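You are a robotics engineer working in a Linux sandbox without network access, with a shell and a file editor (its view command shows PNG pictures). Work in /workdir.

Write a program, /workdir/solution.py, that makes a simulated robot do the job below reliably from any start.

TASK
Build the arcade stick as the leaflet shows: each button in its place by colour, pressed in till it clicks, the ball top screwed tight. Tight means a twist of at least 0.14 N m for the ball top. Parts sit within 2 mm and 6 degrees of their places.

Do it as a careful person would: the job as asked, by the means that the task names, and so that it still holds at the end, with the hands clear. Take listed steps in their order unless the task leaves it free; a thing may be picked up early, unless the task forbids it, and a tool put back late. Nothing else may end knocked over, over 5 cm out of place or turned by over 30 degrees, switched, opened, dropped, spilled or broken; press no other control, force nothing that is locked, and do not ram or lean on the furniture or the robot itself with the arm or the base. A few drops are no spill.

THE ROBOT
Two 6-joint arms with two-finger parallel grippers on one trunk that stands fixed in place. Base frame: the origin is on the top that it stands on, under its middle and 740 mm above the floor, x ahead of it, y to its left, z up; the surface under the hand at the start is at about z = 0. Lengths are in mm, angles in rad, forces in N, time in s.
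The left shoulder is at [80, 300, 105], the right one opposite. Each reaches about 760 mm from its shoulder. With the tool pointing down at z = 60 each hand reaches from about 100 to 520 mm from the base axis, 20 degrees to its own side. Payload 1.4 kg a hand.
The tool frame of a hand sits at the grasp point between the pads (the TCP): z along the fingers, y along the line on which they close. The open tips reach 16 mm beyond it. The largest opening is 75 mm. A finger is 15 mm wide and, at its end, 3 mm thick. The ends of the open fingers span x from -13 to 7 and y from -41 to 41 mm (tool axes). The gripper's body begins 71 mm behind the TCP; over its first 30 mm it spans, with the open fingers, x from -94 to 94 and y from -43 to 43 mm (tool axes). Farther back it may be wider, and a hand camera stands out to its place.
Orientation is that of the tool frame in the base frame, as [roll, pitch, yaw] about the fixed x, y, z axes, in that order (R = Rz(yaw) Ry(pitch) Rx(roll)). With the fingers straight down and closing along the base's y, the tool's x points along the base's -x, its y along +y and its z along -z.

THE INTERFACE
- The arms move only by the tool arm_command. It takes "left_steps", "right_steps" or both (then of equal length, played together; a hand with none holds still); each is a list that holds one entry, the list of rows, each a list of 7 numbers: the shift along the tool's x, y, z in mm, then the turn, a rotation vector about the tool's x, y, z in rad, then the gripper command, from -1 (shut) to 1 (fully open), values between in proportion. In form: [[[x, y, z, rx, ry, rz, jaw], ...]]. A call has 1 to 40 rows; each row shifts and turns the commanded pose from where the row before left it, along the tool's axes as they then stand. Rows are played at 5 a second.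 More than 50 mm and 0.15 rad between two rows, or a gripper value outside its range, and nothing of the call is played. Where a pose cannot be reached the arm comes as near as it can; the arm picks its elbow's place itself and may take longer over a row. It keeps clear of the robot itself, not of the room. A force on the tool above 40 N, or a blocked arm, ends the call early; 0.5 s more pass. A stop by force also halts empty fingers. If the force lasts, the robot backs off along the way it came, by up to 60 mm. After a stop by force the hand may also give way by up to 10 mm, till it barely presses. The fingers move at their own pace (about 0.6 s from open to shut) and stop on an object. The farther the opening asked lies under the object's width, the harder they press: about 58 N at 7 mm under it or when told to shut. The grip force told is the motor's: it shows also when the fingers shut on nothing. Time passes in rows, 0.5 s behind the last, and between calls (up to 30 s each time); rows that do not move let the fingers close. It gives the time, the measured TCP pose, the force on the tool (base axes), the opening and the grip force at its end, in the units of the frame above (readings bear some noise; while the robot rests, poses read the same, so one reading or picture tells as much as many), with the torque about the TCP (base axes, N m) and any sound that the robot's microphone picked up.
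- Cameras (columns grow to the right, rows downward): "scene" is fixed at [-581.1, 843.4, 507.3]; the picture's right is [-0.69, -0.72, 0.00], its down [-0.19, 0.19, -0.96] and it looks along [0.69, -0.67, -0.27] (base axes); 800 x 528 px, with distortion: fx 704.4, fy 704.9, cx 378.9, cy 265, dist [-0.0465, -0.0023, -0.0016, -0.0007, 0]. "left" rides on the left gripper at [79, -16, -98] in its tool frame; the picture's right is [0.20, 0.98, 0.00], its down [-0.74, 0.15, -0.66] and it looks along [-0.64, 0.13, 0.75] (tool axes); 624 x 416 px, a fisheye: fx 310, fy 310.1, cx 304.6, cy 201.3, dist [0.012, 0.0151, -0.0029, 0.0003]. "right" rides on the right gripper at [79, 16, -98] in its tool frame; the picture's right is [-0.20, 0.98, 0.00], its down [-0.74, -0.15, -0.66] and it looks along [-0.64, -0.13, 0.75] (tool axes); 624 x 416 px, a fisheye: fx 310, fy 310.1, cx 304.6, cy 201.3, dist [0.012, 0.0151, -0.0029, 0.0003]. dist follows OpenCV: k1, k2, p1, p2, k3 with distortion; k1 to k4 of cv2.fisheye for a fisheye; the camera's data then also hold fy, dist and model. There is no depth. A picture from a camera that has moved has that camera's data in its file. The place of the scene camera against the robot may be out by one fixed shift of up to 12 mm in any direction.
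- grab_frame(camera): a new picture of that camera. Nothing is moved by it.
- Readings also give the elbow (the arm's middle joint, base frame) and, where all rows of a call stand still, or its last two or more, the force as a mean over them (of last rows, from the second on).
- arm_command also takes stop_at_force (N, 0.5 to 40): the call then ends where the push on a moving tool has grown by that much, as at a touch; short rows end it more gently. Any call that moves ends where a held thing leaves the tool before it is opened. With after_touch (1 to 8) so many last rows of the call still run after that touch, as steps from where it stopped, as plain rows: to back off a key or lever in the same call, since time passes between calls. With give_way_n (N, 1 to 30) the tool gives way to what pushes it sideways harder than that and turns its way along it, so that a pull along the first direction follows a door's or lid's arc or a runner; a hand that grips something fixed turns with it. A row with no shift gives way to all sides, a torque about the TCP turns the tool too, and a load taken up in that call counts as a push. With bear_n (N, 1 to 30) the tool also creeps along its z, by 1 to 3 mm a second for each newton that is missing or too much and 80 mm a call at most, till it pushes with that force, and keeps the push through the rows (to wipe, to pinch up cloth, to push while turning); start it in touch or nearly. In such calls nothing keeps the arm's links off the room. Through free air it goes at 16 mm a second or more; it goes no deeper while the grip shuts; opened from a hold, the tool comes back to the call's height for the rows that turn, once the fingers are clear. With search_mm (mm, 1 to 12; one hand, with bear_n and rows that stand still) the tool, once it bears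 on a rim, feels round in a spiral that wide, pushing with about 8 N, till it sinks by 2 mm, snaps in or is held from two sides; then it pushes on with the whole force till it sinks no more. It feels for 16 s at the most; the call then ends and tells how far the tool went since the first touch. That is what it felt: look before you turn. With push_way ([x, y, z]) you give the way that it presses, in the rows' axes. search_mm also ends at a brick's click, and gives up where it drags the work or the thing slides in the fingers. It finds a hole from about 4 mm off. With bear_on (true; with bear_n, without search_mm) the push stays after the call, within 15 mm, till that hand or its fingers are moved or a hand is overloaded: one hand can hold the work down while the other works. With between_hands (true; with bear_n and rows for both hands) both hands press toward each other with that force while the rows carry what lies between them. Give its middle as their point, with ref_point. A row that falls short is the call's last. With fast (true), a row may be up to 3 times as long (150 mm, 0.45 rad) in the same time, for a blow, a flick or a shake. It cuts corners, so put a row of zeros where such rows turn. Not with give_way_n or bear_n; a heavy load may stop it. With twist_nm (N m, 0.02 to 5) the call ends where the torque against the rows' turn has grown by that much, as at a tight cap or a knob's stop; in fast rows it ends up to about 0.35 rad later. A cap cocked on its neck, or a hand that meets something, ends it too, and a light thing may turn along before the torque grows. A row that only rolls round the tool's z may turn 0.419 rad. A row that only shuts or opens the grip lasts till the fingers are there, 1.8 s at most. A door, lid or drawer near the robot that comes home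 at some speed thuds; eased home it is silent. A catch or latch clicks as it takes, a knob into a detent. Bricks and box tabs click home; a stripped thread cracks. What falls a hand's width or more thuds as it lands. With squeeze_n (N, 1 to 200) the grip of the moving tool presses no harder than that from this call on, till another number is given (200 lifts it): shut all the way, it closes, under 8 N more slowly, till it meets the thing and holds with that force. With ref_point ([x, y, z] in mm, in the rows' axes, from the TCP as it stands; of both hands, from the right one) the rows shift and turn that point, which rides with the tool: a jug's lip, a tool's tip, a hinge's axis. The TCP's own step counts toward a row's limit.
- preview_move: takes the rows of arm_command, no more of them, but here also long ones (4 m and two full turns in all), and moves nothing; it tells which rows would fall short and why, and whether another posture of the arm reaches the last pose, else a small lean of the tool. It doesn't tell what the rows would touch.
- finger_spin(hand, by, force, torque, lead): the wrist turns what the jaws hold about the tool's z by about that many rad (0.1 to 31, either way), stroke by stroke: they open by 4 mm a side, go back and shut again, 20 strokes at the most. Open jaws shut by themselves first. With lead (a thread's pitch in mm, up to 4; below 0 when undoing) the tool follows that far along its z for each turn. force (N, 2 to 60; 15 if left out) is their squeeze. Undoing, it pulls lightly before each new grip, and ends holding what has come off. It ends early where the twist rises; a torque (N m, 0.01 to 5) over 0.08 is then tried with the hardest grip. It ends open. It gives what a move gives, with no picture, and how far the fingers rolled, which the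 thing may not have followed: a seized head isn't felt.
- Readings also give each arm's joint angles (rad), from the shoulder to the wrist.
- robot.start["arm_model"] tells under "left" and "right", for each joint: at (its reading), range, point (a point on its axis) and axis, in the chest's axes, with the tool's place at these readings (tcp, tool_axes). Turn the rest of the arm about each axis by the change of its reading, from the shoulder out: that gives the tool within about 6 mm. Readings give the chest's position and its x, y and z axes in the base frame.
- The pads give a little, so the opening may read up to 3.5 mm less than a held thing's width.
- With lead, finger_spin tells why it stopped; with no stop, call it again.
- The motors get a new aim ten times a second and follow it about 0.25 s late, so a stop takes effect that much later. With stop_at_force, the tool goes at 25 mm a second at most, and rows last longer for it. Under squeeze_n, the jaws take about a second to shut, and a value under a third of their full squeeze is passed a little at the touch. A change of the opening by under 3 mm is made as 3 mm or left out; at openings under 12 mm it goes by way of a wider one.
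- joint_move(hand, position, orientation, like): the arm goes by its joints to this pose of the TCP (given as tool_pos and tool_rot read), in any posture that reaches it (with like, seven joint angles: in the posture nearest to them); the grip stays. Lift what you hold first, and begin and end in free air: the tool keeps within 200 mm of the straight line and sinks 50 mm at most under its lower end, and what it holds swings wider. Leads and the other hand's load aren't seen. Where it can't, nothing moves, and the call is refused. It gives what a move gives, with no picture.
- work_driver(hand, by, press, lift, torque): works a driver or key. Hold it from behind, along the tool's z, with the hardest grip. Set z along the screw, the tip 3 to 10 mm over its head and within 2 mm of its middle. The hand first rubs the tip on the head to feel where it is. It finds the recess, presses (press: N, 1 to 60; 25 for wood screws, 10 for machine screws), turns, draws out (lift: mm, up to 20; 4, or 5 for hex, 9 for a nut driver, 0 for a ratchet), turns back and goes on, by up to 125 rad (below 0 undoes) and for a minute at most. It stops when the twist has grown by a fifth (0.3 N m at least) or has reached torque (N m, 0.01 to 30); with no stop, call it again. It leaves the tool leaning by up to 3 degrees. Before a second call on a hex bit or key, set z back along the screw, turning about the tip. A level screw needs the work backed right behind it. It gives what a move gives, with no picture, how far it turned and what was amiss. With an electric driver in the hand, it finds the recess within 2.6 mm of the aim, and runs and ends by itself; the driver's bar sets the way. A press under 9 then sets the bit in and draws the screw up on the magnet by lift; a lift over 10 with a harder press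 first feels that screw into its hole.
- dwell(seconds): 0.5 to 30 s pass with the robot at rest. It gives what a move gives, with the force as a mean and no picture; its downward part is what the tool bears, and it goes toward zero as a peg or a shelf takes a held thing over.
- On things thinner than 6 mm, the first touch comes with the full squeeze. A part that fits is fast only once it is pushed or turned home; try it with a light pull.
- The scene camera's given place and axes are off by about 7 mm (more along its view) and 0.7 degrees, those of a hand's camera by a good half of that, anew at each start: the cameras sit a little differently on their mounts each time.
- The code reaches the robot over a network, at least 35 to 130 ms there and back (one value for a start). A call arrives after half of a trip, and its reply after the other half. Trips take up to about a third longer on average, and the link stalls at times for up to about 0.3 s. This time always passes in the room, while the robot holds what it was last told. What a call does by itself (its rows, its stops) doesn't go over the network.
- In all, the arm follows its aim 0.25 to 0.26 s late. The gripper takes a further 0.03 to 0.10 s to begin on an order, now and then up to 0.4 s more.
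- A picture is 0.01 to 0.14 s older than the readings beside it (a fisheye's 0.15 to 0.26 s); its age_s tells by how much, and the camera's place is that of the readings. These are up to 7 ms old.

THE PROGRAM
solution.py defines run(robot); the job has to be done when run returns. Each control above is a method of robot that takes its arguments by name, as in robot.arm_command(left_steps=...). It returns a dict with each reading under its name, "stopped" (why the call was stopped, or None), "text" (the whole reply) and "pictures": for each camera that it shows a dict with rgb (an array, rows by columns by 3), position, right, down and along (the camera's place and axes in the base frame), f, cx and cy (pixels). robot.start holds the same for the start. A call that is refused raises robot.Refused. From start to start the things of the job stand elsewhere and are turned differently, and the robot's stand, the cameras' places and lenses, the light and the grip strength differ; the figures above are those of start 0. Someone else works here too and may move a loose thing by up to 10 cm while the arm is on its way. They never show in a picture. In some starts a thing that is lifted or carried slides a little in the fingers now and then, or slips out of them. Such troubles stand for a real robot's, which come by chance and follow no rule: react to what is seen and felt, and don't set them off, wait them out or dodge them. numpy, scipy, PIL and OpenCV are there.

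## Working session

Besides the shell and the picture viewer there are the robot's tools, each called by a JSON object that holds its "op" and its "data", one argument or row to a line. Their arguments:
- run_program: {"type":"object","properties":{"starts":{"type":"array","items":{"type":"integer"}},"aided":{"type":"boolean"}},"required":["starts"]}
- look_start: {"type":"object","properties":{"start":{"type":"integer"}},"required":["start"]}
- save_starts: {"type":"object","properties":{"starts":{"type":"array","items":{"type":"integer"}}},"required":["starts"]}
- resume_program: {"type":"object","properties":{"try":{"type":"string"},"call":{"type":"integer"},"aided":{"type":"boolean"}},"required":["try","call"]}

Start 0 reads:
time: 0.0
left_tool_pos: [398.9, 297.5, 124.5]
left_tool_rot: [-3.136, 0.005, -3.138]
left_wrist_force: [0.3, -0.1, 0.2]
left_moment: [-0.02, 0.0, 0.01]
left_gripper_width: 75.1
left_grasp_force: 0.0
left_joint angles: [0.003, 0.431, 0.0, 1.299, 1.407, 1.566, 0.009]
left_elbow: [189.9, 299.1, 345.2]
right_tool_pos: [398.7, -297.5, 131.1]
right_tool_rot: [3.136, 0.004, 3.136]
right_wrist_force: [-0.6, 0.7, -0.9]
right_moment: [0.02, 0.0, 0.0]
right_gripper_width: 75.1
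right_grasp_force: 0.0
right_joint angles: [0.003, 0.435, 0.0, 1.269, 1.435, 1.566, 0.009]
right_elbow: [191.0, -300.0, 345.0]
chest position: [-0.1, -0.1, 105.1]
chest axes: [[1.0, 0.0, 0.0], [0.0, 1.0, 0.0], [0.0, 0.0, 1.0]]
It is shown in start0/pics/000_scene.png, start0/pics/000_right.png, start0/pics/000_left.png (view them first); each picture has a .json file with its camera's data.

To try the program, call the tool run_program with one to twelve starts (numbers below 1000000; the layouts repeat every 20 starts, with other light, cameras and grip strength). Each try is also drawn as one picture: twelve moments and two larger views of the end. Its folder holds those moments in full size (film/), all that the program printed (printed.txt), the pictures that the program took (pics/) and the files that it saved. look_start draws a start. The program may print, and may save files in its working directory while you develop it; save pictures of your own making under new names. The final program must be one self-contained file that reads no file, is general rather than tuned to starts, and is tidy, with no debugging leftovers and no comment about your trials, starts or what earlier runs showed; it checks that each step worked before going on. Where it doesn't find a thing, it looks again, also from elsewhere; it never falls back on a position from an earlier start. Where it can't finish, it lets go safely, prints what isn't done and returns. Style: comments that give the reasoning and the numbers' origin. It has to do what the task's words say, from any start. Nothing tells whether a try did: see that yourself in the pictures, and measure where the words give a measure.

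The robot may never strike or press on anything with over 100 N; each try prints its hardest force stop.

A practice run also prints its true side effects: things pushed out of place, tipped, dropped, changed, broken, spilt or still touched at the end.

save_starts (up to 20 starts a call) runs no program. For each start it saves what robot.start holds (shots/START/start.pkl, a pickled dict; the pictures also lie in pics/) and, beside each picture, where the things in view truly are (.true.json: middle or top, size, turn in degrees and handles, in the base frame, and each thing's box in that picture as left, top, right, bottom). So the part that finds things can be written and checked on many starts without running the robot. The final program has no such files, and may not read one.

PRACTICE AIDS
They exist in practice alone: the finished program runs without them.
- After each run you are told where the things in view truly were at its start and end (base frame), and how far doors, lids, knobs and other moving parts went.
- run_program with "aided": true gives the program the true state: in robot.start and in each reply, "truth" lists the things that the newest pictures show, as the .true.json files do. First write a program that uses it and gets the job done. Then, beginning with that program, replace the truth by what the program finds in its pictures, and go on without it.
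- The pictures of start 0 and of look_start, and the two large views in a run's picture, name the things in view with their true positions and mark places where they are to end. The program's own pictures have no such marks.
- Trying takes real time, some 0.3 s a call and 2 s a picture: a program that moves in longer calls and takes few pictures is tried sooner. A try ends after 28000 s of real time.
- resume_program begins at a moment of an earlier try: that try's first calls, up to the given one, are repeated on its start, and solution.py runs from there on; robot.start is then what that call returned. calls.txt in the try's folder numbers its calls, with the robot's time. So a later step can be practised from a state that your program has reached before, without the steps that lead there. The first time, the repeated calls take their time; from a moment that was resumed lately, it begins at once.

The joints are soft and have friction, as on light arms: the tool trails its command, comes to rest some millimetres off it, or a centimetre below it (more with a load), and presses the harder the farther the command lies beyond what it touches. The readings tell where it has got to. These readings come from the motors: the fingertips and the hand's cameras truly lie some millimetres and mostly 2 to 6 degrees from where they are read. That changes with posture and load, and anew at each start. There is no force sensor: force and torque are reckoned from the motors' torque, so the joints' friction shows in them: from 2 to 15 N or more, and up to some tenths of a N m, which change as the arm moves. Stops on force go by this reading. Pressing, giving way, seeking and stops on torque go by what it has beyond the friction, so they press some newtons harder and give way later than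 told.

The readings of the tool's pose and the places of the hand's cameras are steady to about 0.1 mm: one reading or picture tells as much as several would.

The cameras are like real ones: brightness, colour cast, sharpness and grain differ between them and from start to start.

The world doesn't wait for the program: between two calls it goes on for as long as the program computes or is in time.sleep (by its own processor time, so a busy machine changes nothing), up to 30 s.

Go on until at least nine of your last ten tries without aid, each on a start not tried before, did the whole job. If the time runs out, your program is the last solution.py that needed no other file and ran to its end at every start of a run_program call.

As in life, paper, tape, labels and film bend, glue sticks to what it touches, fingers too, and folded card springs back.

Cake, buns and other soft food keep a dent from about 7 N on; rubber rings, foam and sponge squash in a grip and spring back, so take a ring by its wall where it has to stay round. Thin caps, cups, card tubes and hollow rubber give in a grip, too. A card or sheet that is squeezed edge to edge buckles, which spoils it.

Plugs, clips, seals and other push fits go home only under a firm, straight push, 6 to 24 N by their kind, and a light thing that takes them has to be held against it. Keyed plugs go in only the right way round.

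```bash
cd /workdir && ls -laR . | head -50 && cat start0/pics/*.json; nproc; free -g; python3 -c "import cv2, scipy, numpy; print(cv2.__version__, scipy.__version__, numpy.__version__)"
```

```text
.:
total 16
drwxr-xr-x  4 agent agent 4096 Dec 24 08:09 .
drwxr-xr-x 22 root  root  4096 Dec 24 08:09 ..
drwxr-xr-x  2 agent agent 4096 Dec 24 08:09 pics
drwxr-xr-x  3 agent agent 4096 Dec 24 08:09 start0

./pics:
total 8
drwxr-xr-x 2 agent agent 4096 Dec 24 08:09 .
drwxr-xr-x 4 agent agent 4096 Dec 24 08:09 ..

./start0:
total 12
drwxr-xr-x 3 agent agent 4096 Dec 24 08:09 .
drwxr-xr-x 4 agent agent 4096 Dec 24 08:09 ..
drwxr-xr-x 2 agent agent 4096 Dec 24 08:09 pics

./start0/pics:
total 1276
drwxr-xr-x 2 agent agent   4096 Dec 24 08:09 .
drwxr-xr-x 3 agent agent   4096 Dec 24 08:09 ..
-rw-r--r-- 1 agent agent    271 Jan  1  1970 000_left.json
-rw-r--r-- 1 agent agent 325518 Jan  1  1970 000_left.png
-rw-r--r-- 1 agent agent    270 Jan  1  1970 000_right.json
-rw-r--r-- 1 agent agent 383282 Jan  1  1970 000_right.png
-rw-r--r-- 1 agent agent    278 Jan  1  1970 000_scene.json
-rw-r--r-- 1 agent agent 571864 Jan  1  1970 000_scene.png
{"position": [319.6, 282.7, 222.4], "right": [-0.2089, 0.9779, -0.0064], "down": [0.7349, 0.1612, 0.6588], "along": [0.6453, 0.1329, -0.7523], "f": 310.0, "cx": 304.6, "cy": 201.3, "fy": 310.1, "dist": [0.012, 0.0151, -0.0029, 0.0003], "model": "fisheye", "age_s": 0.173}{"position": [318.9, -281.3, 228.8], "right": [0.207, 0.9783, 0.0042], "down": [0.7362, -0.1586, 0.6579], "along": [0.6444, -0.133, -0.7531], "f": 310.0, "cx": 304.6, "cy": 201.3, "fy": 310.1, "dist": [0.012, 0.0151, -0.0029, 0.0003], "model": "fisheye", "age_s": 0.164}{"position": [-581.1, 843.4, 507.3], "right": [-0.6942, -0.7198, 0.0], "down": [-0.1919, 0.1851, -0.9638], "along":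 [0.6937, -0.6691, -0.2666], "f": 704.4, "cx": 378.9, "cy": 265.0, "fy": 704.9, "dist": [-0.0465, -0.0023, -0.0016, -0.0007, 0], "model": "radial", "age_s": 0.105}2
               total        used        free      shared  buff/cache   available
Mem:               3           0           3           0           0           3
Swap:              0           0           0
4.12.0 1.16.1 2.3.5
```

View /workdir/start0/pics/000_scene.png

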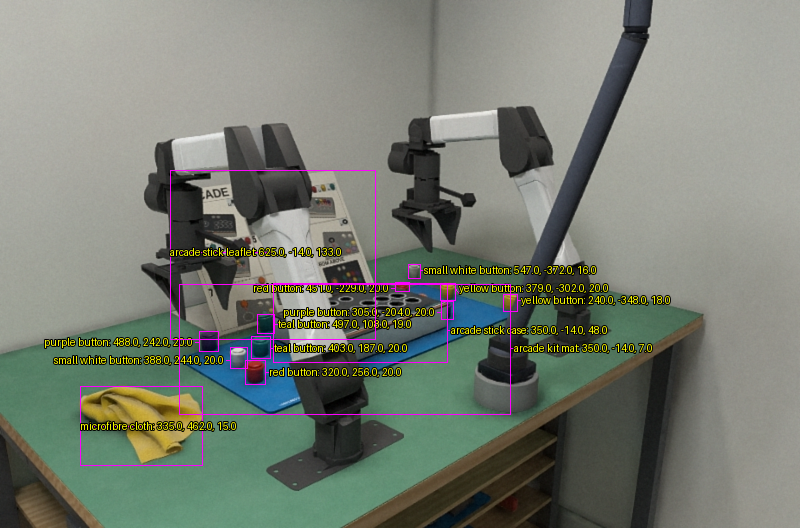

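View /workdir/start0/pics/000_right.png

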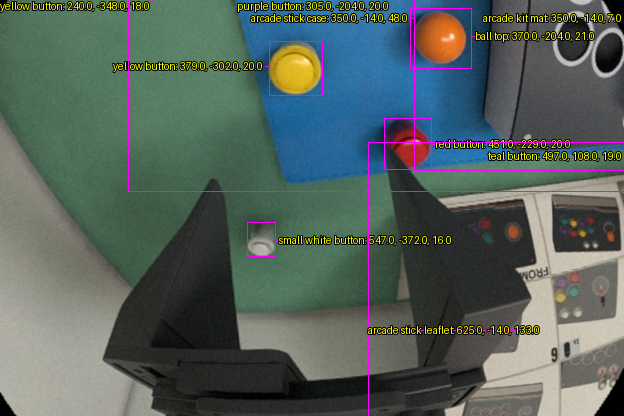

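View /workdir/start0/pics/000_left.png

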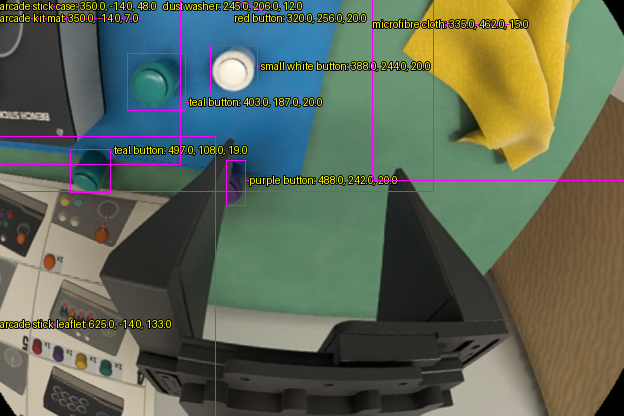

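{"op": "save_starts", "data": {
  "starts": [0,1,2,3,4,5,6,7,8,9,10,11,12,13,14,15,16,17,18,19]
}}

```text
shots/0: start.pkl, pics/000_scene.true.json, pics/000_right.true.json, pics/000_left.true.json
shots/1: start.pkl, pics/000_scene.true.json, pics/000_right.true.json, pics/000_left.true.json
shots/2: start.pkl, pics/000_scene.true.json, pics/000_right.true.json, pics/000_left.true.json
shots/3: start.pkl, pics/000_scene.true.json, pics/000_right.true.json, pics/000_left.true.json
shots/4: start.pkl, pics/000_scene.true.json, pics/000_right.true.json, pics/000_left.true.json
shots/5: start.pkl, pics/000_scene.true.json, pics/000_right.true.json, pics/000_left.true.json
shots/6: start.pkl, pics/000_scene.true.json, pics/000_right.true.json, pics/000_left.true.json
shots/7: start.pkl, pics/000_scene.true.json, pics/000_right.true.json, pics/000_left.true.json
shots/8: start.pkl, pics/000_scene.true.json, pics/000_right.true.json, pics/000_left.true.json
shots/9: start.pkl, pics/000_scene.true.json, pics/000_right.true.json, pics/000_left.true.json
shots/10: start.pkl, pics/000_scene.true.json, pics/000_right.true.json, pics/000_left.true.json
shots/11: start.pkl, pics/000_scene.true.json, pics/000_right.true.json, pics/000_left.true.json
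shots/12: start.pkl, pics/000_scene.true.json, pics/000_right.true.json, pics/000_left.true.json
shots/13: start.pkl, pics/000_scene.true.json, pics/000_right.true.json, pics/000_left.true.json
shots/14: start.pkl, pics/000_scene.true.json, pics/000_right.true.json, pics/000_left.true.json
shots/15: start.pkl, pics/000_scene.true.json, pics/000_right.true.json, pics/000_left.true.json
shots/16: start.pkl, pics/000_scene.true.json, pics/000_right.true.json, pics/000_left.true.json
shots/17: start.pkl, pics/000_scene.true.json, pics/000_right.true.json, pics/000_left.true.json
shots/18: start.pkl, pics/000_scene.true.json, pics/000_right.true.json, pics/000_left.true.json
shots/19: start.pkl, pics/000_scene.true.json, pics/000_right.true.json, pics/000_left.true.json
```

{"op": "look_start", "data": {
  "start": 1
}}

```text
time: 0.0
left_tool_pos: [398.9, 297.4, 126.5]
left_tool_rot: [-3.137, 0.003, -3.138]
left_wrist_force: [-0.2, 0.3, 0.2]
left_moment: [-0.01, 0.02, 0.05]
left_gripper_width: 75.1
left_grasp_force: 0.1
left_joint angles: [0.005, 0.433, 0.0, 1.292, 1.414, 1.566, 0.009]
left_elbow: [190.9, 298.9, 344.8]
right_tool_pos: [398.4, -297.9, 131.0]
right_tool_rot: [3.138, 0.002, 3.135]
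right_wrist_force: [-0.9, 0.2, 0.1]
right_moment: [0.04, -0.01, -0.03]
right_gripper_width: 75.1
right_grasp_force: 0.0
right_joint angles: [0.003, 0.435, 0.0, 1.269, 1.436, 1.567, 0.01]
right_elbow: [191.0, -298.9, 345.0]
chest position: [-0.0, -0.0, 105.0]
chest axes: [[1.0, 0.0, 0.0], [0.0, 1.0, 0.0], [0.0, 0.0, 1.0]]
head pan, tilt: [-0.012, 0.939]
pictures: runs/002_start1/pics/000_scene.png, runs/002_start1/pics/000_right.png, runs/002_start1/pics/000_left.png
```

```bash
cd /workdir && cat shots/0/pics/000_scene.true.json; echo; cat shots/0/pics/000_left.true.json; echo; python3 -c "
import pickle
d=pickle.load(open('shots/0/start.pkl','rb'))
for k,v in d.items():
    if k=='pictures':
        for c,p in v.items(): print(c,{a:(b if a!='rgb' else b.shape) for a,b in p.items()})
    else: print(k,repr(v))
"
```

```text
{"time_s": 0.0, "things": [{"name": "dust washer", "centre": [245.0, 206.0, 12.0], "size": [38.0, 38.0, 2.0], "yaw": -90.0, "tilt": 0, "foot_top_z": [11.0, 13.0]}, {"name": "teal button", "centre": [497.0, 108.0, 19.0], "size": [32.0, 32.0, 32.0], "yaw": -38.0, "tilt": 14, "foot_top_z": [-2.0, 40.0], "box": [257, 314, 274, 333]}, {"name": "yellow button", "centre": [379.0, -302.0, 20.0], "size": [32.0, 32.0, 32.0], "yaw": 8.0, "tilt": 0, "foot_top_z": [4.0, 36.0], "box": [440, 283, 455, 300]}, {"name": "red button", "centre": [320.0, 256.0, 20.0], "size": [32.0, 32.0, 32.0], "yaw": 73.0, "tilt": 0, "foot_top_z": [4.0, 36.0], "box": [245, 360, 265, 384]}, {"name": "purple button", "centre": [305.0, -204.0, 20.0], "size": [32.0, 32.0, 32.0], "yaw": -90.0, "tilt": 0, "foot_top_z": [4.0, 36.0], "box": [441, 301, 453, 319]}, {"name": "red button", "centre": [451.0, -229.0, 20.0], "size": [32.0, 32.0, 32.0], "yaw": -147.0, "tilt": 0, "foot_top_z": [4.0, 36.0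], "box": [395, 282, 409, 291]}, {"name": "purple button", "centre": [488.0, 242.0, 20.0], "size": [32.0, 32.0, 32.0], "yaw": 60.0, "tilt": 0, "foot_top_z": [4.0, 36.0], "box": [199, 331, 218, 351]}, {"name": "yellow button", "centre": [240.0, -348.0, 18.0], "size": [32.0, 32.0, 32.0], "yaw": -6.0, "tilt": 9, "foot_top_z": [-1.0, 37.0], "box": [503, 294, 517, 311]}, {"name": "teal button", "centre": [403.0, 187.0, 20.0], "size": [32.0, 32.0, 32.0], "yaw": 64.0, "tilt": 0, "foot_top_z": [4.0, 36.0], "box": [251, 336, 270, 358]}, {"name": "small white button", "centre": [388.0, 244.0, 20.0], "size": [26.0, 26.0, 32.0], "yaw": -18.0, "tilt": 0, "foot_top_z": [4.0, 36.0], "box": [230, 347, 247, 368]}, {"name": "small white button", "centre": [547.0, -372.0, 16.0], "size": [26.0, 26.0, 32.0], "yaw": -42.0, "tilt": 0, "foot_top_z": [0.0, 32.0], "box": [408, 264, 420, 278]}, {"name": "ball top", "centre": [370.0, -204.0, 21.0], "size": [34.0, 34.0, 34.0], "yaw": -90.0, "tilt": 0, "foot_top_z": [4.0, 38.0]}, {"name": "microfibre cloth", "centre": [335.0, 462.0, 15.0], "corners": [[209.0, 452.0, 1.0], [357.0, 359.0, 1.0], [425.0, 506.0, 7.0], [215.0, 510.0, 1.0]], "top_z": 50.0, "own_corners": [[419.0, 430.0, 9.0], [357.0, 485.0, 1.0], [215.0, 510.0, 1.0], [357.0, 359.0, 1.0]], "lies_open": 0.26, "box": [80, 386, 202, 465]}, {"name": "arcade stick case", "centre": [350.0, -14.0, 48.0], "size": [290.0, 190.0, 87.0], "yaw": -90.0, "tilt": 0, "foot_top_z": [4.0, 91.0], "box": [273, 283, 447, 362]}, {"name": "arcade kit mat", "centre": [350.0, -14.0, 7.0], "size": [640.0, 280.0, 13.0], "yaw": -90.0, "tilt": 0, "foot_top_z": [0.0, 13.0], "box": [179, 284, 510, 414]}, {"name": "arcade stick leaflet", "centre": [625.0, -14.0, 133.0], "size": [420.0, 193.0, 265.0], "yaw": -90.0, "tilt":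 0, "foot_top_z": [0.0, 265.0], "box": [170, 170, 375, 339]}]}
{"time_s": 0.0, "things": [{"name": "dust washer", "centre": [245.0, 206.0, 12.0], "size": [38.0, 38.0, 2.0], "yaw": -90.0, "tilt": 0, "foot_top_z": [11.0, 13.0], "box": [163, -160, 244, -110]}, {"name": "teal button", "centre": [497.0, 108.0, 19.0], "size": [32.0, 32.0, 32.0], "yaw": -38.0, "tilt": 14, "foot_top_z": [-2.0, 40.0], "box": [70, 149, 110, 192]}, {"name": "yellow button", "centre": [379.0, -302.0, 20.0], "size": [32.0, 32.0, 32.0], "yaw": 8.0, "tilt": 0, "foot_top_z": [4.0, 36.0]}, {"name": "red button", "centre": [320.0, 256.0, 20.0], "size": [32.0, 32.0, 32.0], "yaw": 73.0, "tilt": 0, "foot_top_z": [4.0, 36.0], "box": [234, -60, 296, -2]}, {"name": "purple button", "centre": [305.0, -204.0, 20.0], "size": [32.0, 32.0, 32.0], "yaw": -90.0, "tilt": 0, "foot_top_z": [4.0, 36.0]}, {"name": "red button", "centre": [451.0, -229.0, 20.0], "size": [32.0, 32.0, 32.0], "yaw": -147.0, "tilt": 0, "foot_top_z": [4.0, 36.0]}, {"name": "purple button", "centre": [488.0, 242.0, 20.0], "size": [32.0, 32.0, 32.0], "yaw": 60.0, "tilt": 0, "foot_top_z": [4.0, 36.0], "box": [226, 160, 245, 205]}, {"name": "yellow button", "centre": [240.0, -348.0, 18.0], "size": [32.0, 32.0, 32.0], "yaw": -6.0, "tilt": 9, "foot_top_z": [-1.0, 37.0]}, {"name": "teal button", "centre": [403.0, 187.0, 20.0], "size": [32.0, 32.0, 32.0], "yaw": 64.0, "tilt": 0, "foot_top_z": [4.0, 36.0], "box": [127, 53, 185, 110]}, {"name": "small white button", "centre": [388.0, 244.0, 20.0], "size": [26.0, 26.0, 32.0], "yaw": -18.0, "tilt": 0, "foot_top_z": [4.0, 36.0], "box": [210, 45, 257, 93]}, {"name": "small white button", "centre": [547.0, -372.0, 16.0], "size": [26.0, 26.0, 32.0], "yaw": -42.0, "tilt": 0, "foot_top_z": [0.0, 32.0]}, {"name": "ball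 top", "centre": [370.0, -204.0, 21.0], "size": [34.0, 34.0, 34.0], "yaw": -90.0, "tilt": 0, "foot_top_z": [4.0, 38.0]}, {"name": "microfibre cloth", "centre": [335.0, 462.0, 15.0], "corners": [[209.0, 452.0, 1.0], [357.0, 359.0, 1.0], [425.0, 506.0, 7.0], [215.0, 510.0, 1.0]], "top_z": 50.0, "own_corners": [[419.0, 430.0, 9.0], [357.0, 485.0, 1.0], [215.0, 510.0, 1.0], [357.0, 359.0, 1.0]], "lies_open": 0.26, "box": [372, -128, 647, 180]}, {"name": "arcade stick case", "centre": [350.0, -14.0, 48.0], "size": [290.0, 190.0, 87.0], "yaw": -90.0, "tilt": 0, "foot_top_z": [4.0, 91.0], "box": [-58, -149, 180, 164]}, {"name": "arcade kit mat", "centre": [350.0, -14.0, 7.0], "size": [640.0, 280.0, 13.0], "yaw": -90.0, "tilt": 0, "foot_top_z": [0.0, 13.0], "box": [-59, -158, 433, 191]}, {"name": "arcade stick leaflet", "centre": [625.0, -14.0, 133.0], "size": [420.0, 193.0, 265.0], "yaw": -90.0, "tilt": 0, "foot_top_z": [0.0, 265.0], "box": [-58, 136, 215, 518]}]}
stopped None
text 'time: 0.0\nleft_tool_pos: [398.9, 297.5, 124.5]\nleft_tool_rot: [-3.136, 0.005, -3.138]\nleft_wrist_force: [0.3, -0.1, 0.2]\nleft_moment: [-0.02, 0.0, 0.01]\nleft_gripper_width: 75.1\nleft_grasp_force: 0.0\nleft_joint angles: [0.003, 0.431, 0.0, 1.299, 1.407, 1.566, 0.009]\nleft_elbow: [189.9, 299.1, 345.2]\nright_tool_pos: [398.7, -297.5, 131.1]\nright_tool_rot: [3.136, 0.004, 3.136]\nright_wrist_force: [-0.6, 0.7, -0.9]\nright_moment: [0.02, 0.0, 0.0]\nright_gripper_width: 75.1\nright_grasp_force: 0.0\nright_joint angles: [0.003, 0.435, 0.0, 1.269, 1.435, 1.566, 0.009]\nright_elbow: [191.0, -300.0, 345.0]\nchest position: [-0.1, -0.1, 105.1]\nchest axes: [[1.0, 0.0, 0.0], [0.0, 1.0, 0.0], [0.0, 0.0, 1.0]]'
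time 0.0
left_tool_pos [398.9, 297.5, 124.5]
left_tool_rot [-3.136, 0.005, -3.138]
left_wrist_force [0.3, -0.1, 0.2]
left_moment [-0.02, 0.0, 0.01]
left_gripper_width 75.1
left_grasp_force 0.0
left_joint angles [0.003, 0.431, 0.0, 1.299, 1.407, 1.566, 0.009]
left_elbow [189.9, 299.1, 345.2]
right_tool_pos [398.7, -297.5, 131.1]
right_tool_rot [3.136, 0.004, 3.136]
right_wrist_force [-0.6, 0.7, -0.9]
right_moment [0.02, 0.0, 0.0]
right_gripper_width 75.1
right_grasp_force 0.0
right_joint angles [0.003, 0.435, 0.0, 1.269, 1.435, 1.566, 0.009]
right_elbow [191.0, -300.0, 345.0]
chest position [-0.1, -0.1, 105.1]
chest axes [[1.0, 0.0, 0.0], [0.0, 1.0, 0.0], [0.0, 0.0, 1.0]]
scene {'position': array([-581.1,  843.4,  507.3]), 'right': array([-0.6942, -0.7198,  0.    ]), 'down': array([-0.1919,  0.1851, -0.9638]), 'along': array([ 0.6937, -0.6691, -0.2666]), 'f': 704.4, 'cx': 378.9, 'cy': 265.0, 'fy': 704.9, 'dist': array([-0.0465, -0.0023, -0.0016, -0.0007,  0.    ]), 'model': 'radial', 'age_s': 0.105, 'rgb': (528, 800, 3)}
right {'position': array([ 318.9, -281.3,  228.8]), 'right': array([0.207 , 0.9783, 0.0042]), 'down': array([ 0.7362, -0.1586,  0.6579]), 'along': array([ 0.6444, -0.133 , -0.7531]), 'f': 310.0, 'cx': 304.6, 'cy': 201.3, 'fy': 310.1, 'dist': array([ 0.012 ,  0.0151, -0.0029,  0.0003]), 'model': 'fisheye', 'age_s': 0.164, 'rgb': (416, 624, 3)}
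left {'position': array([319.6, 282.7, 222.4]), 'right': array([-0.2089,  0.9779, -0.0064]), 'down': array([0.7349, 0.1612, 0.6588]), 'along': array([ 0.6453,  0.1329, -0.7523]), 'f': 310.0, 'cx': 304.6, 'cy': 201.3, 'fy': 310.1, 'dist': array([ 0.012 ,  0.0151, -0.0029,  0.0003]), 'model': 'fisheye', 'age_s': 0.173, 'rgb': (416, 624, 3)}
arm_model {'left': {'at': [0.00419, 0.43127, 0.0, 1.2994, 1.40621, 1.56626, 0.00838], 'range': [[-2.58309, 3.01942], [-1.53589, 2.05949], [0.0, 0.0], [0.03491, 3.05433], [-1.53589, 1.53589], [0.03491, 3.10669], [-2.05949, 2.05949]], 'point': [[60.0, 300.0, -40.9], [80.0, 299.9, 0.0], [80.0, 299.9, 0.0], [190.4, 299.4, 239.9], [441.8, 298.4, 260.1], [481.6, 298.3, 186.3], [442.3, 298.3, 150.8]], 'axis': [[0.0, 0.0, -1.0], [0.0041, 1.0, 0.0], [0.0, 0.0, 0.0], [0.0041, 1.0, 0.0], [0.0041, 1.0, 0.0], [1.0, -0.0041, 0.0047], [-0.0047, 0.0046, 1.0]], 'slides': [False, False, False, False, False, False, False], 'tcp': [398.9, 297.5, 19.6], 'tool_axes': [[-1.0, -0.0042, -0.0047], [-0.0042, 1.0, -0.0046], [0.0047, -0.0046, -1.0]]}, 'right': {'at': [0.00332, 0.43424, 0.0, 1.26955, 1.43449, 1.56573, 0.00908], 'range': [[-2.58309, 3.01942], [-1.53589, 2.05949], [0.0, 0.0], [0.03491, 3.05433], [-1.53589, 1.53589], [0.03491, 3.10669], [-2.05949, 2.05949]], 'point': [[60.0, -300.0, -40.9], [80.0, -299.9, 0.0], [80.0, -299.9, 0.0], [191.1, -299.5, 239.5], [441.9, -298.7, 266.5], [481.6, -298.6, 192.7], [442.2, -298.6, 157.2]], 'axis': [[0.0, 0.0, 1.0], [-0.0033, 1.0, 0.0], [0.0, 0.0, 0.0], [-0.0033, 1.0, 0.0], [-0.0033, 1.0, 0.0], [-1.0, -0.0033, -0.0033], [0.0033, 0.0051, -1.0]], 'slides': [False, False, False, False, False, False, False], 'tcp': [398.6, -297.6, 26.1], 'tool_axes': [[-1.0, 0.0057, -0.0033], [0.0057, 1.0, 0.0051], [0.0033, 0.0051, -1.0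]]}}
```

View /workdir/runs/002_start1/pics/000_scene.png

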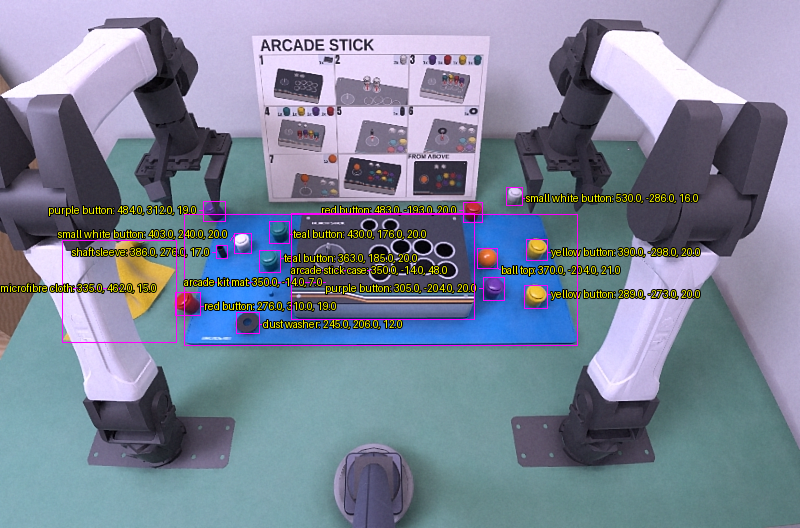

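View /workdir/shots/0/pics/000_scene.png

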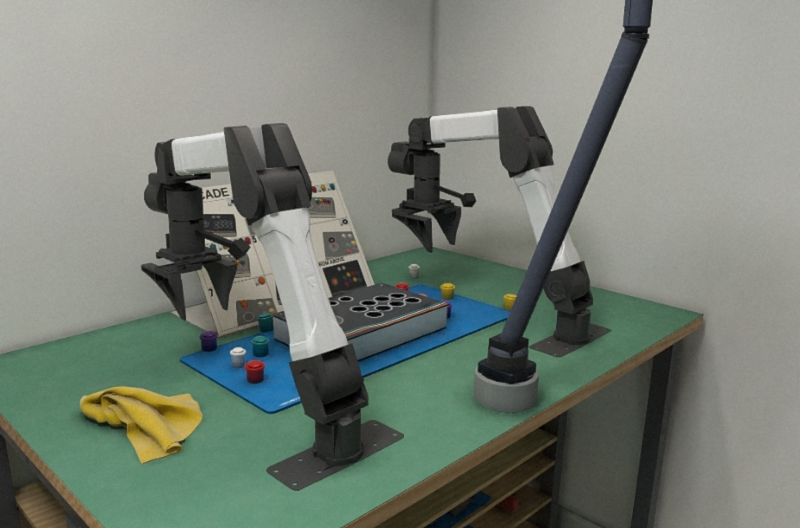

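```bash
cd /workdir && mkdir -p w && python3 -c "
import pickle, json, cv2, numpy as np
ims=[]
for s in range(20):
    d=pickle.load(open(f'shots/{s}/start.pkl','rb'))
    p=d['pictures']['scene']
    print(s, p['position'], p['along'], p['f'], p['rgb'].shape, p.get('model'), d['pictures']['left']['f'], d['pictures']['left']['rgb'].shape, d['pictures']['left'].get('model'),d['pictures']['left']['position'], d['left_tool_pos'], d['right_tool_pos'], d['chest position'])
    im=cv2.resize(p['rgb'][:,:,::-1],(480,317),interpolation=cv2.INTER_AREA)
    cv2.putText(im,str(s),(5,25),0,0.9,(0,0,255),2)
    ims.append(im)
cv2.imwrite('w/scenes.png',np.vstack([np.hstack(ims[i*4:i*4+4]) for i in range(5)]))
"
python3 -c "
import json
for s in range(20):
    T={}
    for c in ['scene','left','right']:
        for t in json.load(open(f'/workdir/shots/{s}/pics/000_{c}.true.json'))['things']:
            T[(t['name'],tuple(t['centre']))]=t
    print('--',s)
    print('; '.join(f\"{k[0]} {[int(x) for x in k[1]]}\"+(f\" t{t.get('tilt')}\" if t.get('tilt') else '')+(f\" y{t.get('yaw')} {t.get('size')}\" if 'button' not in k[0] and 'ball' not in k[0] and 'washer' not in k[0] else '') for k,t in sorted(T.items())))
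"

```

```text
0 [-581.1  843.4  507.3] [ 0.6937 -0.6691 -0.2666] 704.4 (528, 800, 3) radial 310.0 (416, 624, 3) fisheye [319.6 282.7 222.4] [398.9, 297.5, 124.5] [398.7, -297.5, 131.1] [-0.1, -0.1, 105.1]
1 [-74.8  -1.  619.8] [ 0.5904 -0.007  -0.8071] 421.1 (528, 800, 3) radial 310.0 (416, 624, 3) fisheye [321.1 281.  224.2] [398.9, 297.4, 126.5] [398.4, -297.9, 131.0] [-0.0, -0.0, 105.0]
2 [-15.  -12.8 937.9] [ 0.3971 -0.0071 -0.9178] 704.4 (528, 800, 3) radial 310.0 (416, 624, 3) fisheye [320.5 280.6 230.9] [398.5, 297.2, 133.2] [397.3, -297.6, 131.7] [0.1, -0.2, 105.0]
3 [ 30.4  71.8 984.5] [ 0.2398 -0.1286 -0.9623] 634.6 (528, 800, 3) radial 310.0 (416, 624, 3) fisheye [319.1 282.3 230.8] [398.7, 297.3, 132.9] [397.1, -297.9, 129.8] [0.1, 0.0, 104.9]
4 [-42.7 -63.8 994.3] [ 0.3303  0.147  -0.9324] 576.8 (528, 800, 3) radial 310.0 (416, 624, 3) fisheye [320.8 281.5 223.1] [398.8, 297.3, 125.3] [399.5, -297.5, 131.0] [-0.0, -0.0, 105.0]
5 [  26.5  -42.8 1018.3] [ 0.2908  0.0928 -0.9523] 704.4 (528, 800, 3) radial 310.0 (416, 624, 3) fisheye [318.8 282.5 234.5] [398.4, 297.4, 136.6] [398.5, -297.7, 131.2] [0.1, 0.0, 105.0]
6 [  36.3 -126.8 1032.5] [ 0.1999  0.2369 -0.9507] 646.0 (528, 800, 3) radial 310.0 (416, 624, 3) fisheye [320.5 280.5 224.2] [398.5, 297.4, 126.5] [398.4, -297.8, 130.9] [-0.2, 0.0, 105.0]
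7 [ 129.3   60.8 1006.5] [ 0.2192 -0.0768 -0.9727] 688.2 (528, 800, 3) radial 310.0 (416, 624, 3) fisheye [318.5 280.2 230.2] [398.1, 297.3, 132.0] [398.0, -297.2, 131.0] [-0.0, 0.1, 105.1]
8 [  88.8  -69.9 1021.2] [ 0.2212  0.1518 -0.9633] 650.6 (528, 800, 3) radial 310.0 (416, 624, 3) fisheye [318.1 282.  231.3] [397.1, 297.1, 132.7] [398.5, -297.9, 130.9] [0.1, -0.1, 104.9]
9 [ 40.3  64.6 962.7] [ 0.3243 -0.0901 -0.9417] 700.9 (528, 800, 3) radial 310.0 (416, 624, 3) fisheye [321.3 280.8 210.5] [399.6, 297.0, 113.0] [398.4, -297.6, 130.9] [-0.1, -0.2, 104.9]
10 [  78.8   -9.4 1050.9] [ 0.1757  0.0133 -0.9843] 619.0 (528, 800, 3) radial 310.0 (416, 624, 3) fisheye [317.7 280.4 231.3] [396.8, 297.9, 132.5] [397.1, -297.5, 131.6] [0.0, 0.1, 104.8]
11 [-10.8 -75.2 998.8] [ 0.3612  0.1314 -0.9232] 704.4 (528, 800, 3) radial 310.0 (416, 624, 3) fisheye [319.4 280.1 231.9] [398.3, 297.5, 134.0] [396.9, -297.6, 131.9] [-0.1, 0.1, 105.2]
12 [ 16.2 -63.5 960.9] [ 0.3431  0.115  -0.9322] 699.9 (528, 800, 3) radial 310.0 (416, 624, 3) fisheye [318.7 280.4 233.9] [398.2, 297.1, 135.9] [397.2, -297.3, 131.3] [0.0, -0.0, 104.8]
13 [ 90.7   4.5 965.2] [ 0.2547  0.0033 -0.967 ] 704.4 (528, 800, 3) radial 310.0 (416, 624, 3) fisheye [320.  282.1 211.4] [399.6, 296.9, 113.9] [398.5, -297.5, 131.1] [0.0, 0.0, 105.1]
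14 [  72.7   16.  1056.6] [ 0.1128 -0.0303 -0.9932] 543.0 (528, 800, 3) radial 310.0 (416, 624, 3) fisheye [319.8 282.7 223. ] [399.6, 297.3, 124.9] [399.3, -296.6, 131.1] [0.1, 0.1, 104.9]
15 [ 7.2600e+01 -8.0000e-01  1.0138e+03] [ 0.2301  0.0358 -0.9725] 704.4 (528, 800, 3) radial 310.0 (416, 624, 3) fisheye [320.8 282.  230.4] [399.0, 297.1, 132.7] [399.0, -296.6, 131.1] [-0.2, 0.0, 105.0]
16 [-373.7 1495.7  606.1] [ 0.3527 -0.8915 -0.2843] 704.4 (528, 800, 3) radial 310.0 (416, 624, 3) fisheye [321.1 282.1 229.5] [398.7, 297.5, 131.7] [398.1, -297.8, 131.2] [-0.0, -0.0, 104.8]
17 [117.3 -82.5 977.5] [ 0.2014  0.0806 -0.9762] 643.9 (528, 800, 3) radial 310.0 (416, 624, 3) fisheye [319.2 279.9 222.2] [398.8, 297.2, 124.4] [399.4, -297.3, 131.1] [0.1, -0.1, 105.0]
18 [ 16.8 -66.5 933.1] [ 0.3614  0.0981 -0.9272] 705.8 (528, 800, 3) radial 310.0 (416, 624, 3) fisheye [318.  282.  229.2] [398.2, 297.2, 130.8] [399.5, -298.0, 131.0] [0.0, 0.1, 105.1]
19 [-87.3   9.3 608. ] [ 0.4605  0.0587 -0.8857] 413.1 (528, 800, 3) radial 310.0 (416, 624, 3) fisheye [318.8 280.5 227. ] [398.3, 297.3, 128.9] [397.4, -297.7, 132.1] [-0.1, -0.0, 105.1]
-- 0
arcade kit mat [350, -14, 7] y-90.0 [640.0, 280.0, 13.0]; arcade stick case [350, -14, 48] y-90.0 [290.0, 190.0, 87.0]; arcade stick leaflet [625, -14, 133] y-90.0 [420.0, 193.0, 265.0]; ball top [370, -204, 21]; dust washer [245, 206, 12]; microfibre cloth [335, 462, 15] yNone None; purple button [305, -204, 20]; purple button [488, 242, 20]; red button [320, 256, 20]; red button [451, -229, 20]; small white button [388, 244, 20]; small white button [547, -372, 16]; teal button [403, 187, 20]; teal button [497, 108, 19] t14; yellow button [240, -348, 18] t9; yellow button [379, -302, 20]
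-- 1
arcade kit mat [350, -14, 7] y-90.0 [640.0, 280.0, 13.0]; arcade stick case [350, -14, 48] y-90.0 [290.0, 190.0, 87.0]; ball top [370, -204, 21]; dust washer [245, 206, 12]; microfibre cloth [335, 462, 15] yNone None; purple button [305, -204, 20]; purple button [484, 312, 19] t17; red button [276, 310, 19] t20; red button [483, -193, 20]; shaft sleeve [386, 276, 17] y-178.0 [13.0, 13.0, 25.0]; small white button [403, 240, 20]; small white button [530, -286, 16]; teal button [363, 185, 20]; teal button [430, 176, 20]; yellow button [289, -273, 20]; yellow button [390, -298, 20]
-- 2
arcade kit mat [350, -14, 7] y-90.0 [640.0, 280.0, 13.0]; arcade stick case [350, -14, 48] y-90.0 [290.0, 190.0, 87.0]; ball top [370, -204, 21]; dust washer [245, 206, 12]; microfibre cloth [335, 462, 15] yNone None; purple button [313, -204, 20]; purple button [486, 274, 20]; red button [304, 314, 18] t13; red button [428, -222, 20]; shaft sleeve [390, 286, 17] y-42.0 [13.0, 13.0, 25.0]; small white button [370, 241, 20]; small white button [447, -292, 20]; teal button [345, 187, 20]; teal button [476, 186, 20]; yellow button [228, -301, 20]; yellow button [357, -311, 20]
-- 3
arcade stick case [300, -64, 48] y-90.0 [290.0, 190.0, 87.0]; arcade stick leaflet [562, -69, 133] y-90.0 [420.0, 193.0, 265.0]; ball top [320, -254, 21]; dust washer [195, 156, 12]; microfibre cloth [285, 412, 15] yNone None; purple button [152, -222, 18] t13; purple button [427, 189, 20]; red button [257, 273, 16]; red button [385, -254, 20]; shaft sleeve [268, 123, 17] y-63.0 [13.0, 13.0, 25.0]; small white button [329, 210, 20]; small white button [396, -327, 20]; teal button [315, 126, 20]; teal button [415, 122, 20]; yellow button [226, -331, 20]; yellow button [320, -319, 20]
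-- 4
arcade kit mat [300, 86, 7] y-90.0 [640.0, 280.0, 13.0]; arcade stick case [300, 86, 48] y-90.0 [290.0, 190.0, 87.0]; arcade stick leaflet [581, 117, 133] y-91.0 [420.0, 193.0, 265.0]; ball top [320, -104, 21]; dust washer [195, 306, 12]; purple button [255, -104, 20]; purple button [432, 330, 20]; red button [248, 321, 20]; red button [385, -104, 20]; shaft sleeve [416, 415, 13] y-123.0 [13.0, 13.0, 25.0]; small white button [332, 324, 20]; small white button [414, -291, 16]; teal button [315, 276, 20]; teal button [437, 256, 20]; yellow button [185, -145, 20]; yellow button [321, -302, 16]
-- 5
arcade kit mat [350, 86, 7] y-90.0 [640.0, 280.0, 13.0]; arcade stick case [350, 86, 48] y-90.0 [290.0, 190.0, 87.0]; arcade stick leaflet [624, 179, 133] y-89.0 [420.0, 193.0, 265.0]; ball top [370, -104, 21]; dust washer [245, 306, 12]; purple button [305, -104, 20]; purple button [483, 367, 20]; red button [335, 354, 20]; red button [435, -104, 20]; shaft sleeve [232, 248, 17] y60.0 [13.0, 13.0, 25.0]; small white button [405, 387, 20]; small white button [523, -219, 16]; teal button [350, 287, 20]; teal button [430, 276, 20]; yellow button [277, -201, 20]; yellow button [401, -232, 20]
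-- 6
arcade kit mat [350, 86, 7] y-90.0 [640.0, 280.0, 13.0]; arcade stick case [350, 86, 48] y-90.0 [290.0, 190.0, 87.0]; ball top [370, -104, 21]; dust washer [245, 306, 12]; microfibre cloth [335, 562, 15] yNone None; purple button [305, -104, 20]; purple button [435, 341, 20]; red button [305, 341, 20]; red button [435, -104, 20]; shaft sleeve [201, 356, 13] y73.0 [13.0, 13.0, 25.0]; small white button [370, 341, 20]; small white button [557, -193, 16]; teal button [365, 276, 20]; teal button [496, 186, 19] t17; yellow button [283, -216, 20]; yellow button [392, -219, 20]
-- 7
arcade kit mat [350, -14, 7] y-90.0 [640.0, 280.0, 13.0]; arcade stick case [350, -14, 48] y-90.0 [290.0, 190.0, 87.0]; ball top [370, -204, 21]; dust washer [245, 206, 12]; microfibre cloth [335, 462, 15] yNone None; purple button [305, -204, 20]; purple button [435, 241, 20]; red button [259, 274, 20]; red button [474, -215, 20]; shaft sleeve [484, 289, 17] y137.0 [13.0, 13.0, 25.0]; small white button [370, 241, 20]; small white button [472, -288, 20]; teal button [365, 176, 20]; teal button [430, 176, 20]; yellow button [268, -345, 18] t11; yellow button [382, -289, 20]
-- 8
arcade kit mat [350, 86, 7] y-90.0 [640.0, 280.0, 13.0]; arcade stick case [350, 86, 48] y-90.0 [290.0, 190.0, 87.0]; arcade stick leaflet [612, 108, 133] y-89.0 [420.0, 193.0, 265.0]; ball top [332, -110, 21]; dust washer [245, 306, 12]; purple button [204, -59, 19] t16; purple button [427, 384, 20]; red button [264, 359, 20]; red button [435, -104, 20]; shaft sleeve [194, 220, 6] t90 y-93.0 [13.0, 13.0, 25.0]; small white button [370, 341, 20]; small white button [435, -169, 20]; teal button [365, 276, 20]; teal button [430, 276, 20]; yellow button [282, -214, 20]; yellow button [370, -169, 20]
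-- 9
arcade kit mat [350, -14, 7] y-90.0 [640.0, 280.0, 13.0]; arcade stick case [350, -14, 48] y-90.0 [290.0, 190.0, 87.0]; ball top [370, -204, 21]; dust washer [245, 206, 12]; microfibre cloth [335, 462, 15] yNone None; purple button [305, -204, 20]; purple button [500, 231, 18] t12; red button [313, 261, 20]; red button [435, -204, 20]; shaft sleeve [390, 291, 17] y90.0 [13.0, 13.0, 25.0]; small white button [370, 241, 20]; small white button [432, -286, 20]; teal button [365, 176, 20]; teal button [430, 176, 20]; yellow button [314, -379, 16]; yellow button [405, -343, 18] t12
-- 10
arcade kit mat [350, -14, 7] y-90.0 [640.0, 280.0, 13.0]; arcade stick case [350, -14, 48] y-90.0 [290.0, 190.0, 87.0]; ball top [370, -204, 21]; dust washer [245, 206, 12]; microfibre cloth [335, 462, 15] yNone None; purple button [305, -204, 20]; purple button [504, 247, 18] t9; red button [283, 290, 20]; red button [496, -233, 19] t15; shaft sleeve [196, 152, 6] t90 y86.0 [13.0, 13.0, 25.0]; small white button [385, 266, 20]; small white button [456, -364, 13] t86; teal button [385, 175, 20]; teal button [465, 166, 20]; yellow button [241, -320, 20]; yellow button [373, -312, 20]
-- 11
arcade kit mat [350, 36, 7] y-90.0 [640.0, 280.0, 13.0]; arcade stick case [350, 36, 48] y-90.0 [290.0, 190.0, 87.0]; ball top [414, -163, 21]; dust washer [245, 256, 12]; microfibre cloth [335, 512, 15] yNone None; purple button [305, -154, 20]; purple button [441, 309, 20]; red button [257, 308, 20]; red button [471, -164, 20]; shaft sleeve [232, 206, 17] y40.0 [13.0, 13.0, 25.0]; small white button [370, 291, 20]; small white button [454, -259, 20]; teal button [365, 226, 20]; teal button [459, 223, 20]; yellow button [258, -248, 20]; yellow button [426, -318, 16]
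-- 12
arcade kit mat [350, 86, 7] y-90.0 [640.0, 280.0, 13.0]; arcade stick case [350, 86, 48] y-90.0 [290.0, 190.0, 87.0]; arcade stick leaflet [615, 119, 133] y-89.0 [420.0, 193.0, 265.0]; ball top [370, -104, 21]; dust washer [245, 306, 12]; purple button [320, -146, 20]; purple button [426, 396, 20]; red button [308, 303, 20]; red button [435, -104, 20]; shaft sleeve [478, 337, 17] y137.0 [13.0, 13.0, 25.0]; small white button [370, 359, 20]; small white button [516, -148, 16]; teal button [365, 276, 20]; teal button [477, 284, 20]; yellow button [271, -200, 20]; yellow button [375, -219, 20]
-- 13
arcade kit mat [350, 36, 7] y-90.0 [640.0, 280.0, 13.0]; arcade stick case [350, 36, 48] y-90.0 [290.0, 190.0, 87.0]; ball top [370, -154, 21]; dust washer [245, 256, 12]; microfibre cloth [335, 512, 15] yNone None; purple button [305, -154, 20]; purple button [468, 304, 20]; red button [261, 331, 20]; red button [435, -154, 20]; shaft sleeve [324, 203, 17] y26.0 [13.0, 13.0, 25.0]; small white button [370, 320, 20]; small white button [421, -248, 20]; teal button [365, 226, 20]; teal button [430, 226, 20]; yellow button [249, -248, 20]; yellow button [370, -219, 20]
-- 14
arcade kit mat [300, -14, 7] y-90.0 [640.0, 280.0, 13.0]; arcade stick case [300, -14, 48] y-90.0 [290.0, 190.0, 87.0]; ball top [320, -204, 21]; dust washer [195, 206, 12]; microfibre cloth [285, 462, 15] yNone None; purple button [257, -221, 20]; purple button [434, 288, 20]; red button [272, 251, 20]; red button [430, -157, 20]; shaft sleeve [144, 235, 6] t90 y85.0 [13.0, 13.0, 25.0]; small white button [347, 304, 20]; small white button [431, -314, 20]; teal button [325, 205, 20]; teal button [446, 197, 19] t16; yellow button [222, -311, 20]; yellow button [313, -285, 20]
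-- 15
arcade kit mat [300, 86, 7] y-90.0 [640.0, 280.0, 13.0]; arcade stick case [300, 86, 48] y-90.0 [290.0, 190.0, 87.0]; ball top [320, -104, 21]; dust washer [195, 306, 12]; microfibre cloth [285, 562, 15] yNone None; purple button [171, -41, 20]; purple button [410, 380, 20]; red button [185, 359, 20]; red button [408, -106, 20]; shaft sleeve [274, 277, 17] y73.0 [13.0, 13.0, 25.0]; small white button [320, 341, 20]; small white button [350, -229, 20]; teal button [315, 276, 20]; teal button [380, 276, 20]; yellow button [234, -202, 20]; yellow button [335, -170, 20]
-- 16
arcade kit mat [300, 36, 7] y-90.0 [640.0, 280.0, 13.0]; arcade stick case [300, 36, 48] y-90.0 [290.0, 190.0, 87.0]; ball top [320, -154, 21]; dust washer [195, 256, 12]; microfibre cloth [285, 512, 15] yNone None; purple button [266, -165, 20]; purple button [382, 320, 20]; red button [255, 291, 20]; red button [404, -163, 20]; shaft sleeve [163, -56, 17] y-159.0 [13.0, 13.0, 25.0]; small white button [329, 319, 20]; small white button [480, -317, 16]; teal button [315, 226, 20]; teal button [380, 226, 20]; yellow button [188, -201, 20]; yellow button [322, -264, 20]
-- 17
arcade kit mat [350, 36, 7] y-90.0 [640.0, 280.0, 13.0]; arcade stick case [350, 36, 48] y-90.0 [290.0, 190.0, 87.0]; ball top [370, -154, 21]; dust washer [245, 256, 12]; microfibre cloth [335, 512, 15] yNone None; purple button [305, -154, 20]; purple button [477, 322, 20]; red button [303, 328, 20]; red button [453, -163, 20]; shaft sleeve [399, 339, 17] y31.0 [13.0, 13.0, 25.0]; small white button [370, 291, 20]; small white button [470, -244, 20]; teal button [365, 226, 20]; teal button [430, 226, 20]; yellow button [274, -247, 20]; yellow button [366, -265, 20]
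-- 18
arcade kit mat [350, 36, 7] y-90.0 [640.0, 280.0, 13.0]; arcade stick case [350, 36, 48] y-90.0 [290.0, 190.0, 87.0]; ball top [370, -154, 21]; dust washer [245, 256, 12]; microfibre cloth [335, 512, 15] yNone None; purple button [205, -129, 19] t18; purple button [453, 270, 20]; red button [339, 301, 20]; red button [435, -154, 20]; shaft sleeve [437, 317, 17] y147.0 [13.0, 13.0, 25.0]; small white button [387, 292, 20]; small white button [435, -219, 20]; teal button [365, 226, 20]; teal button [497, 187, 19] t15; yellow button [217, -264, 20]; yellow button [370, -219, 20]
-- 19
arcade kit mat [350, -14, 7] y-90.0 [640.0, 280.0, 13.0]; arcade stick case [350, -14, 48] y-90.0 [290.0, 190.0, 87.0]; ball top [370, -204, 21]; dust washer [245, 206, 12]; microfibre cloth [335, 462, 15] yNone None; purple button [222, -154, 20]; purple button [499, 240, 18] t12; red button [298, 312, 19] t16; red button [435, -204, 20]; shaft sleeve [237, 165, 17] y-77.0 [13.0, 13.0, 25.0]; small white button [383, 285, 20]; small white button [422, -308, 20]; teal button [365, 190, 20]; teal button [430, 176, 20]; yellow button [218, -245, 20]; yellow button [370, -269, 20]
```

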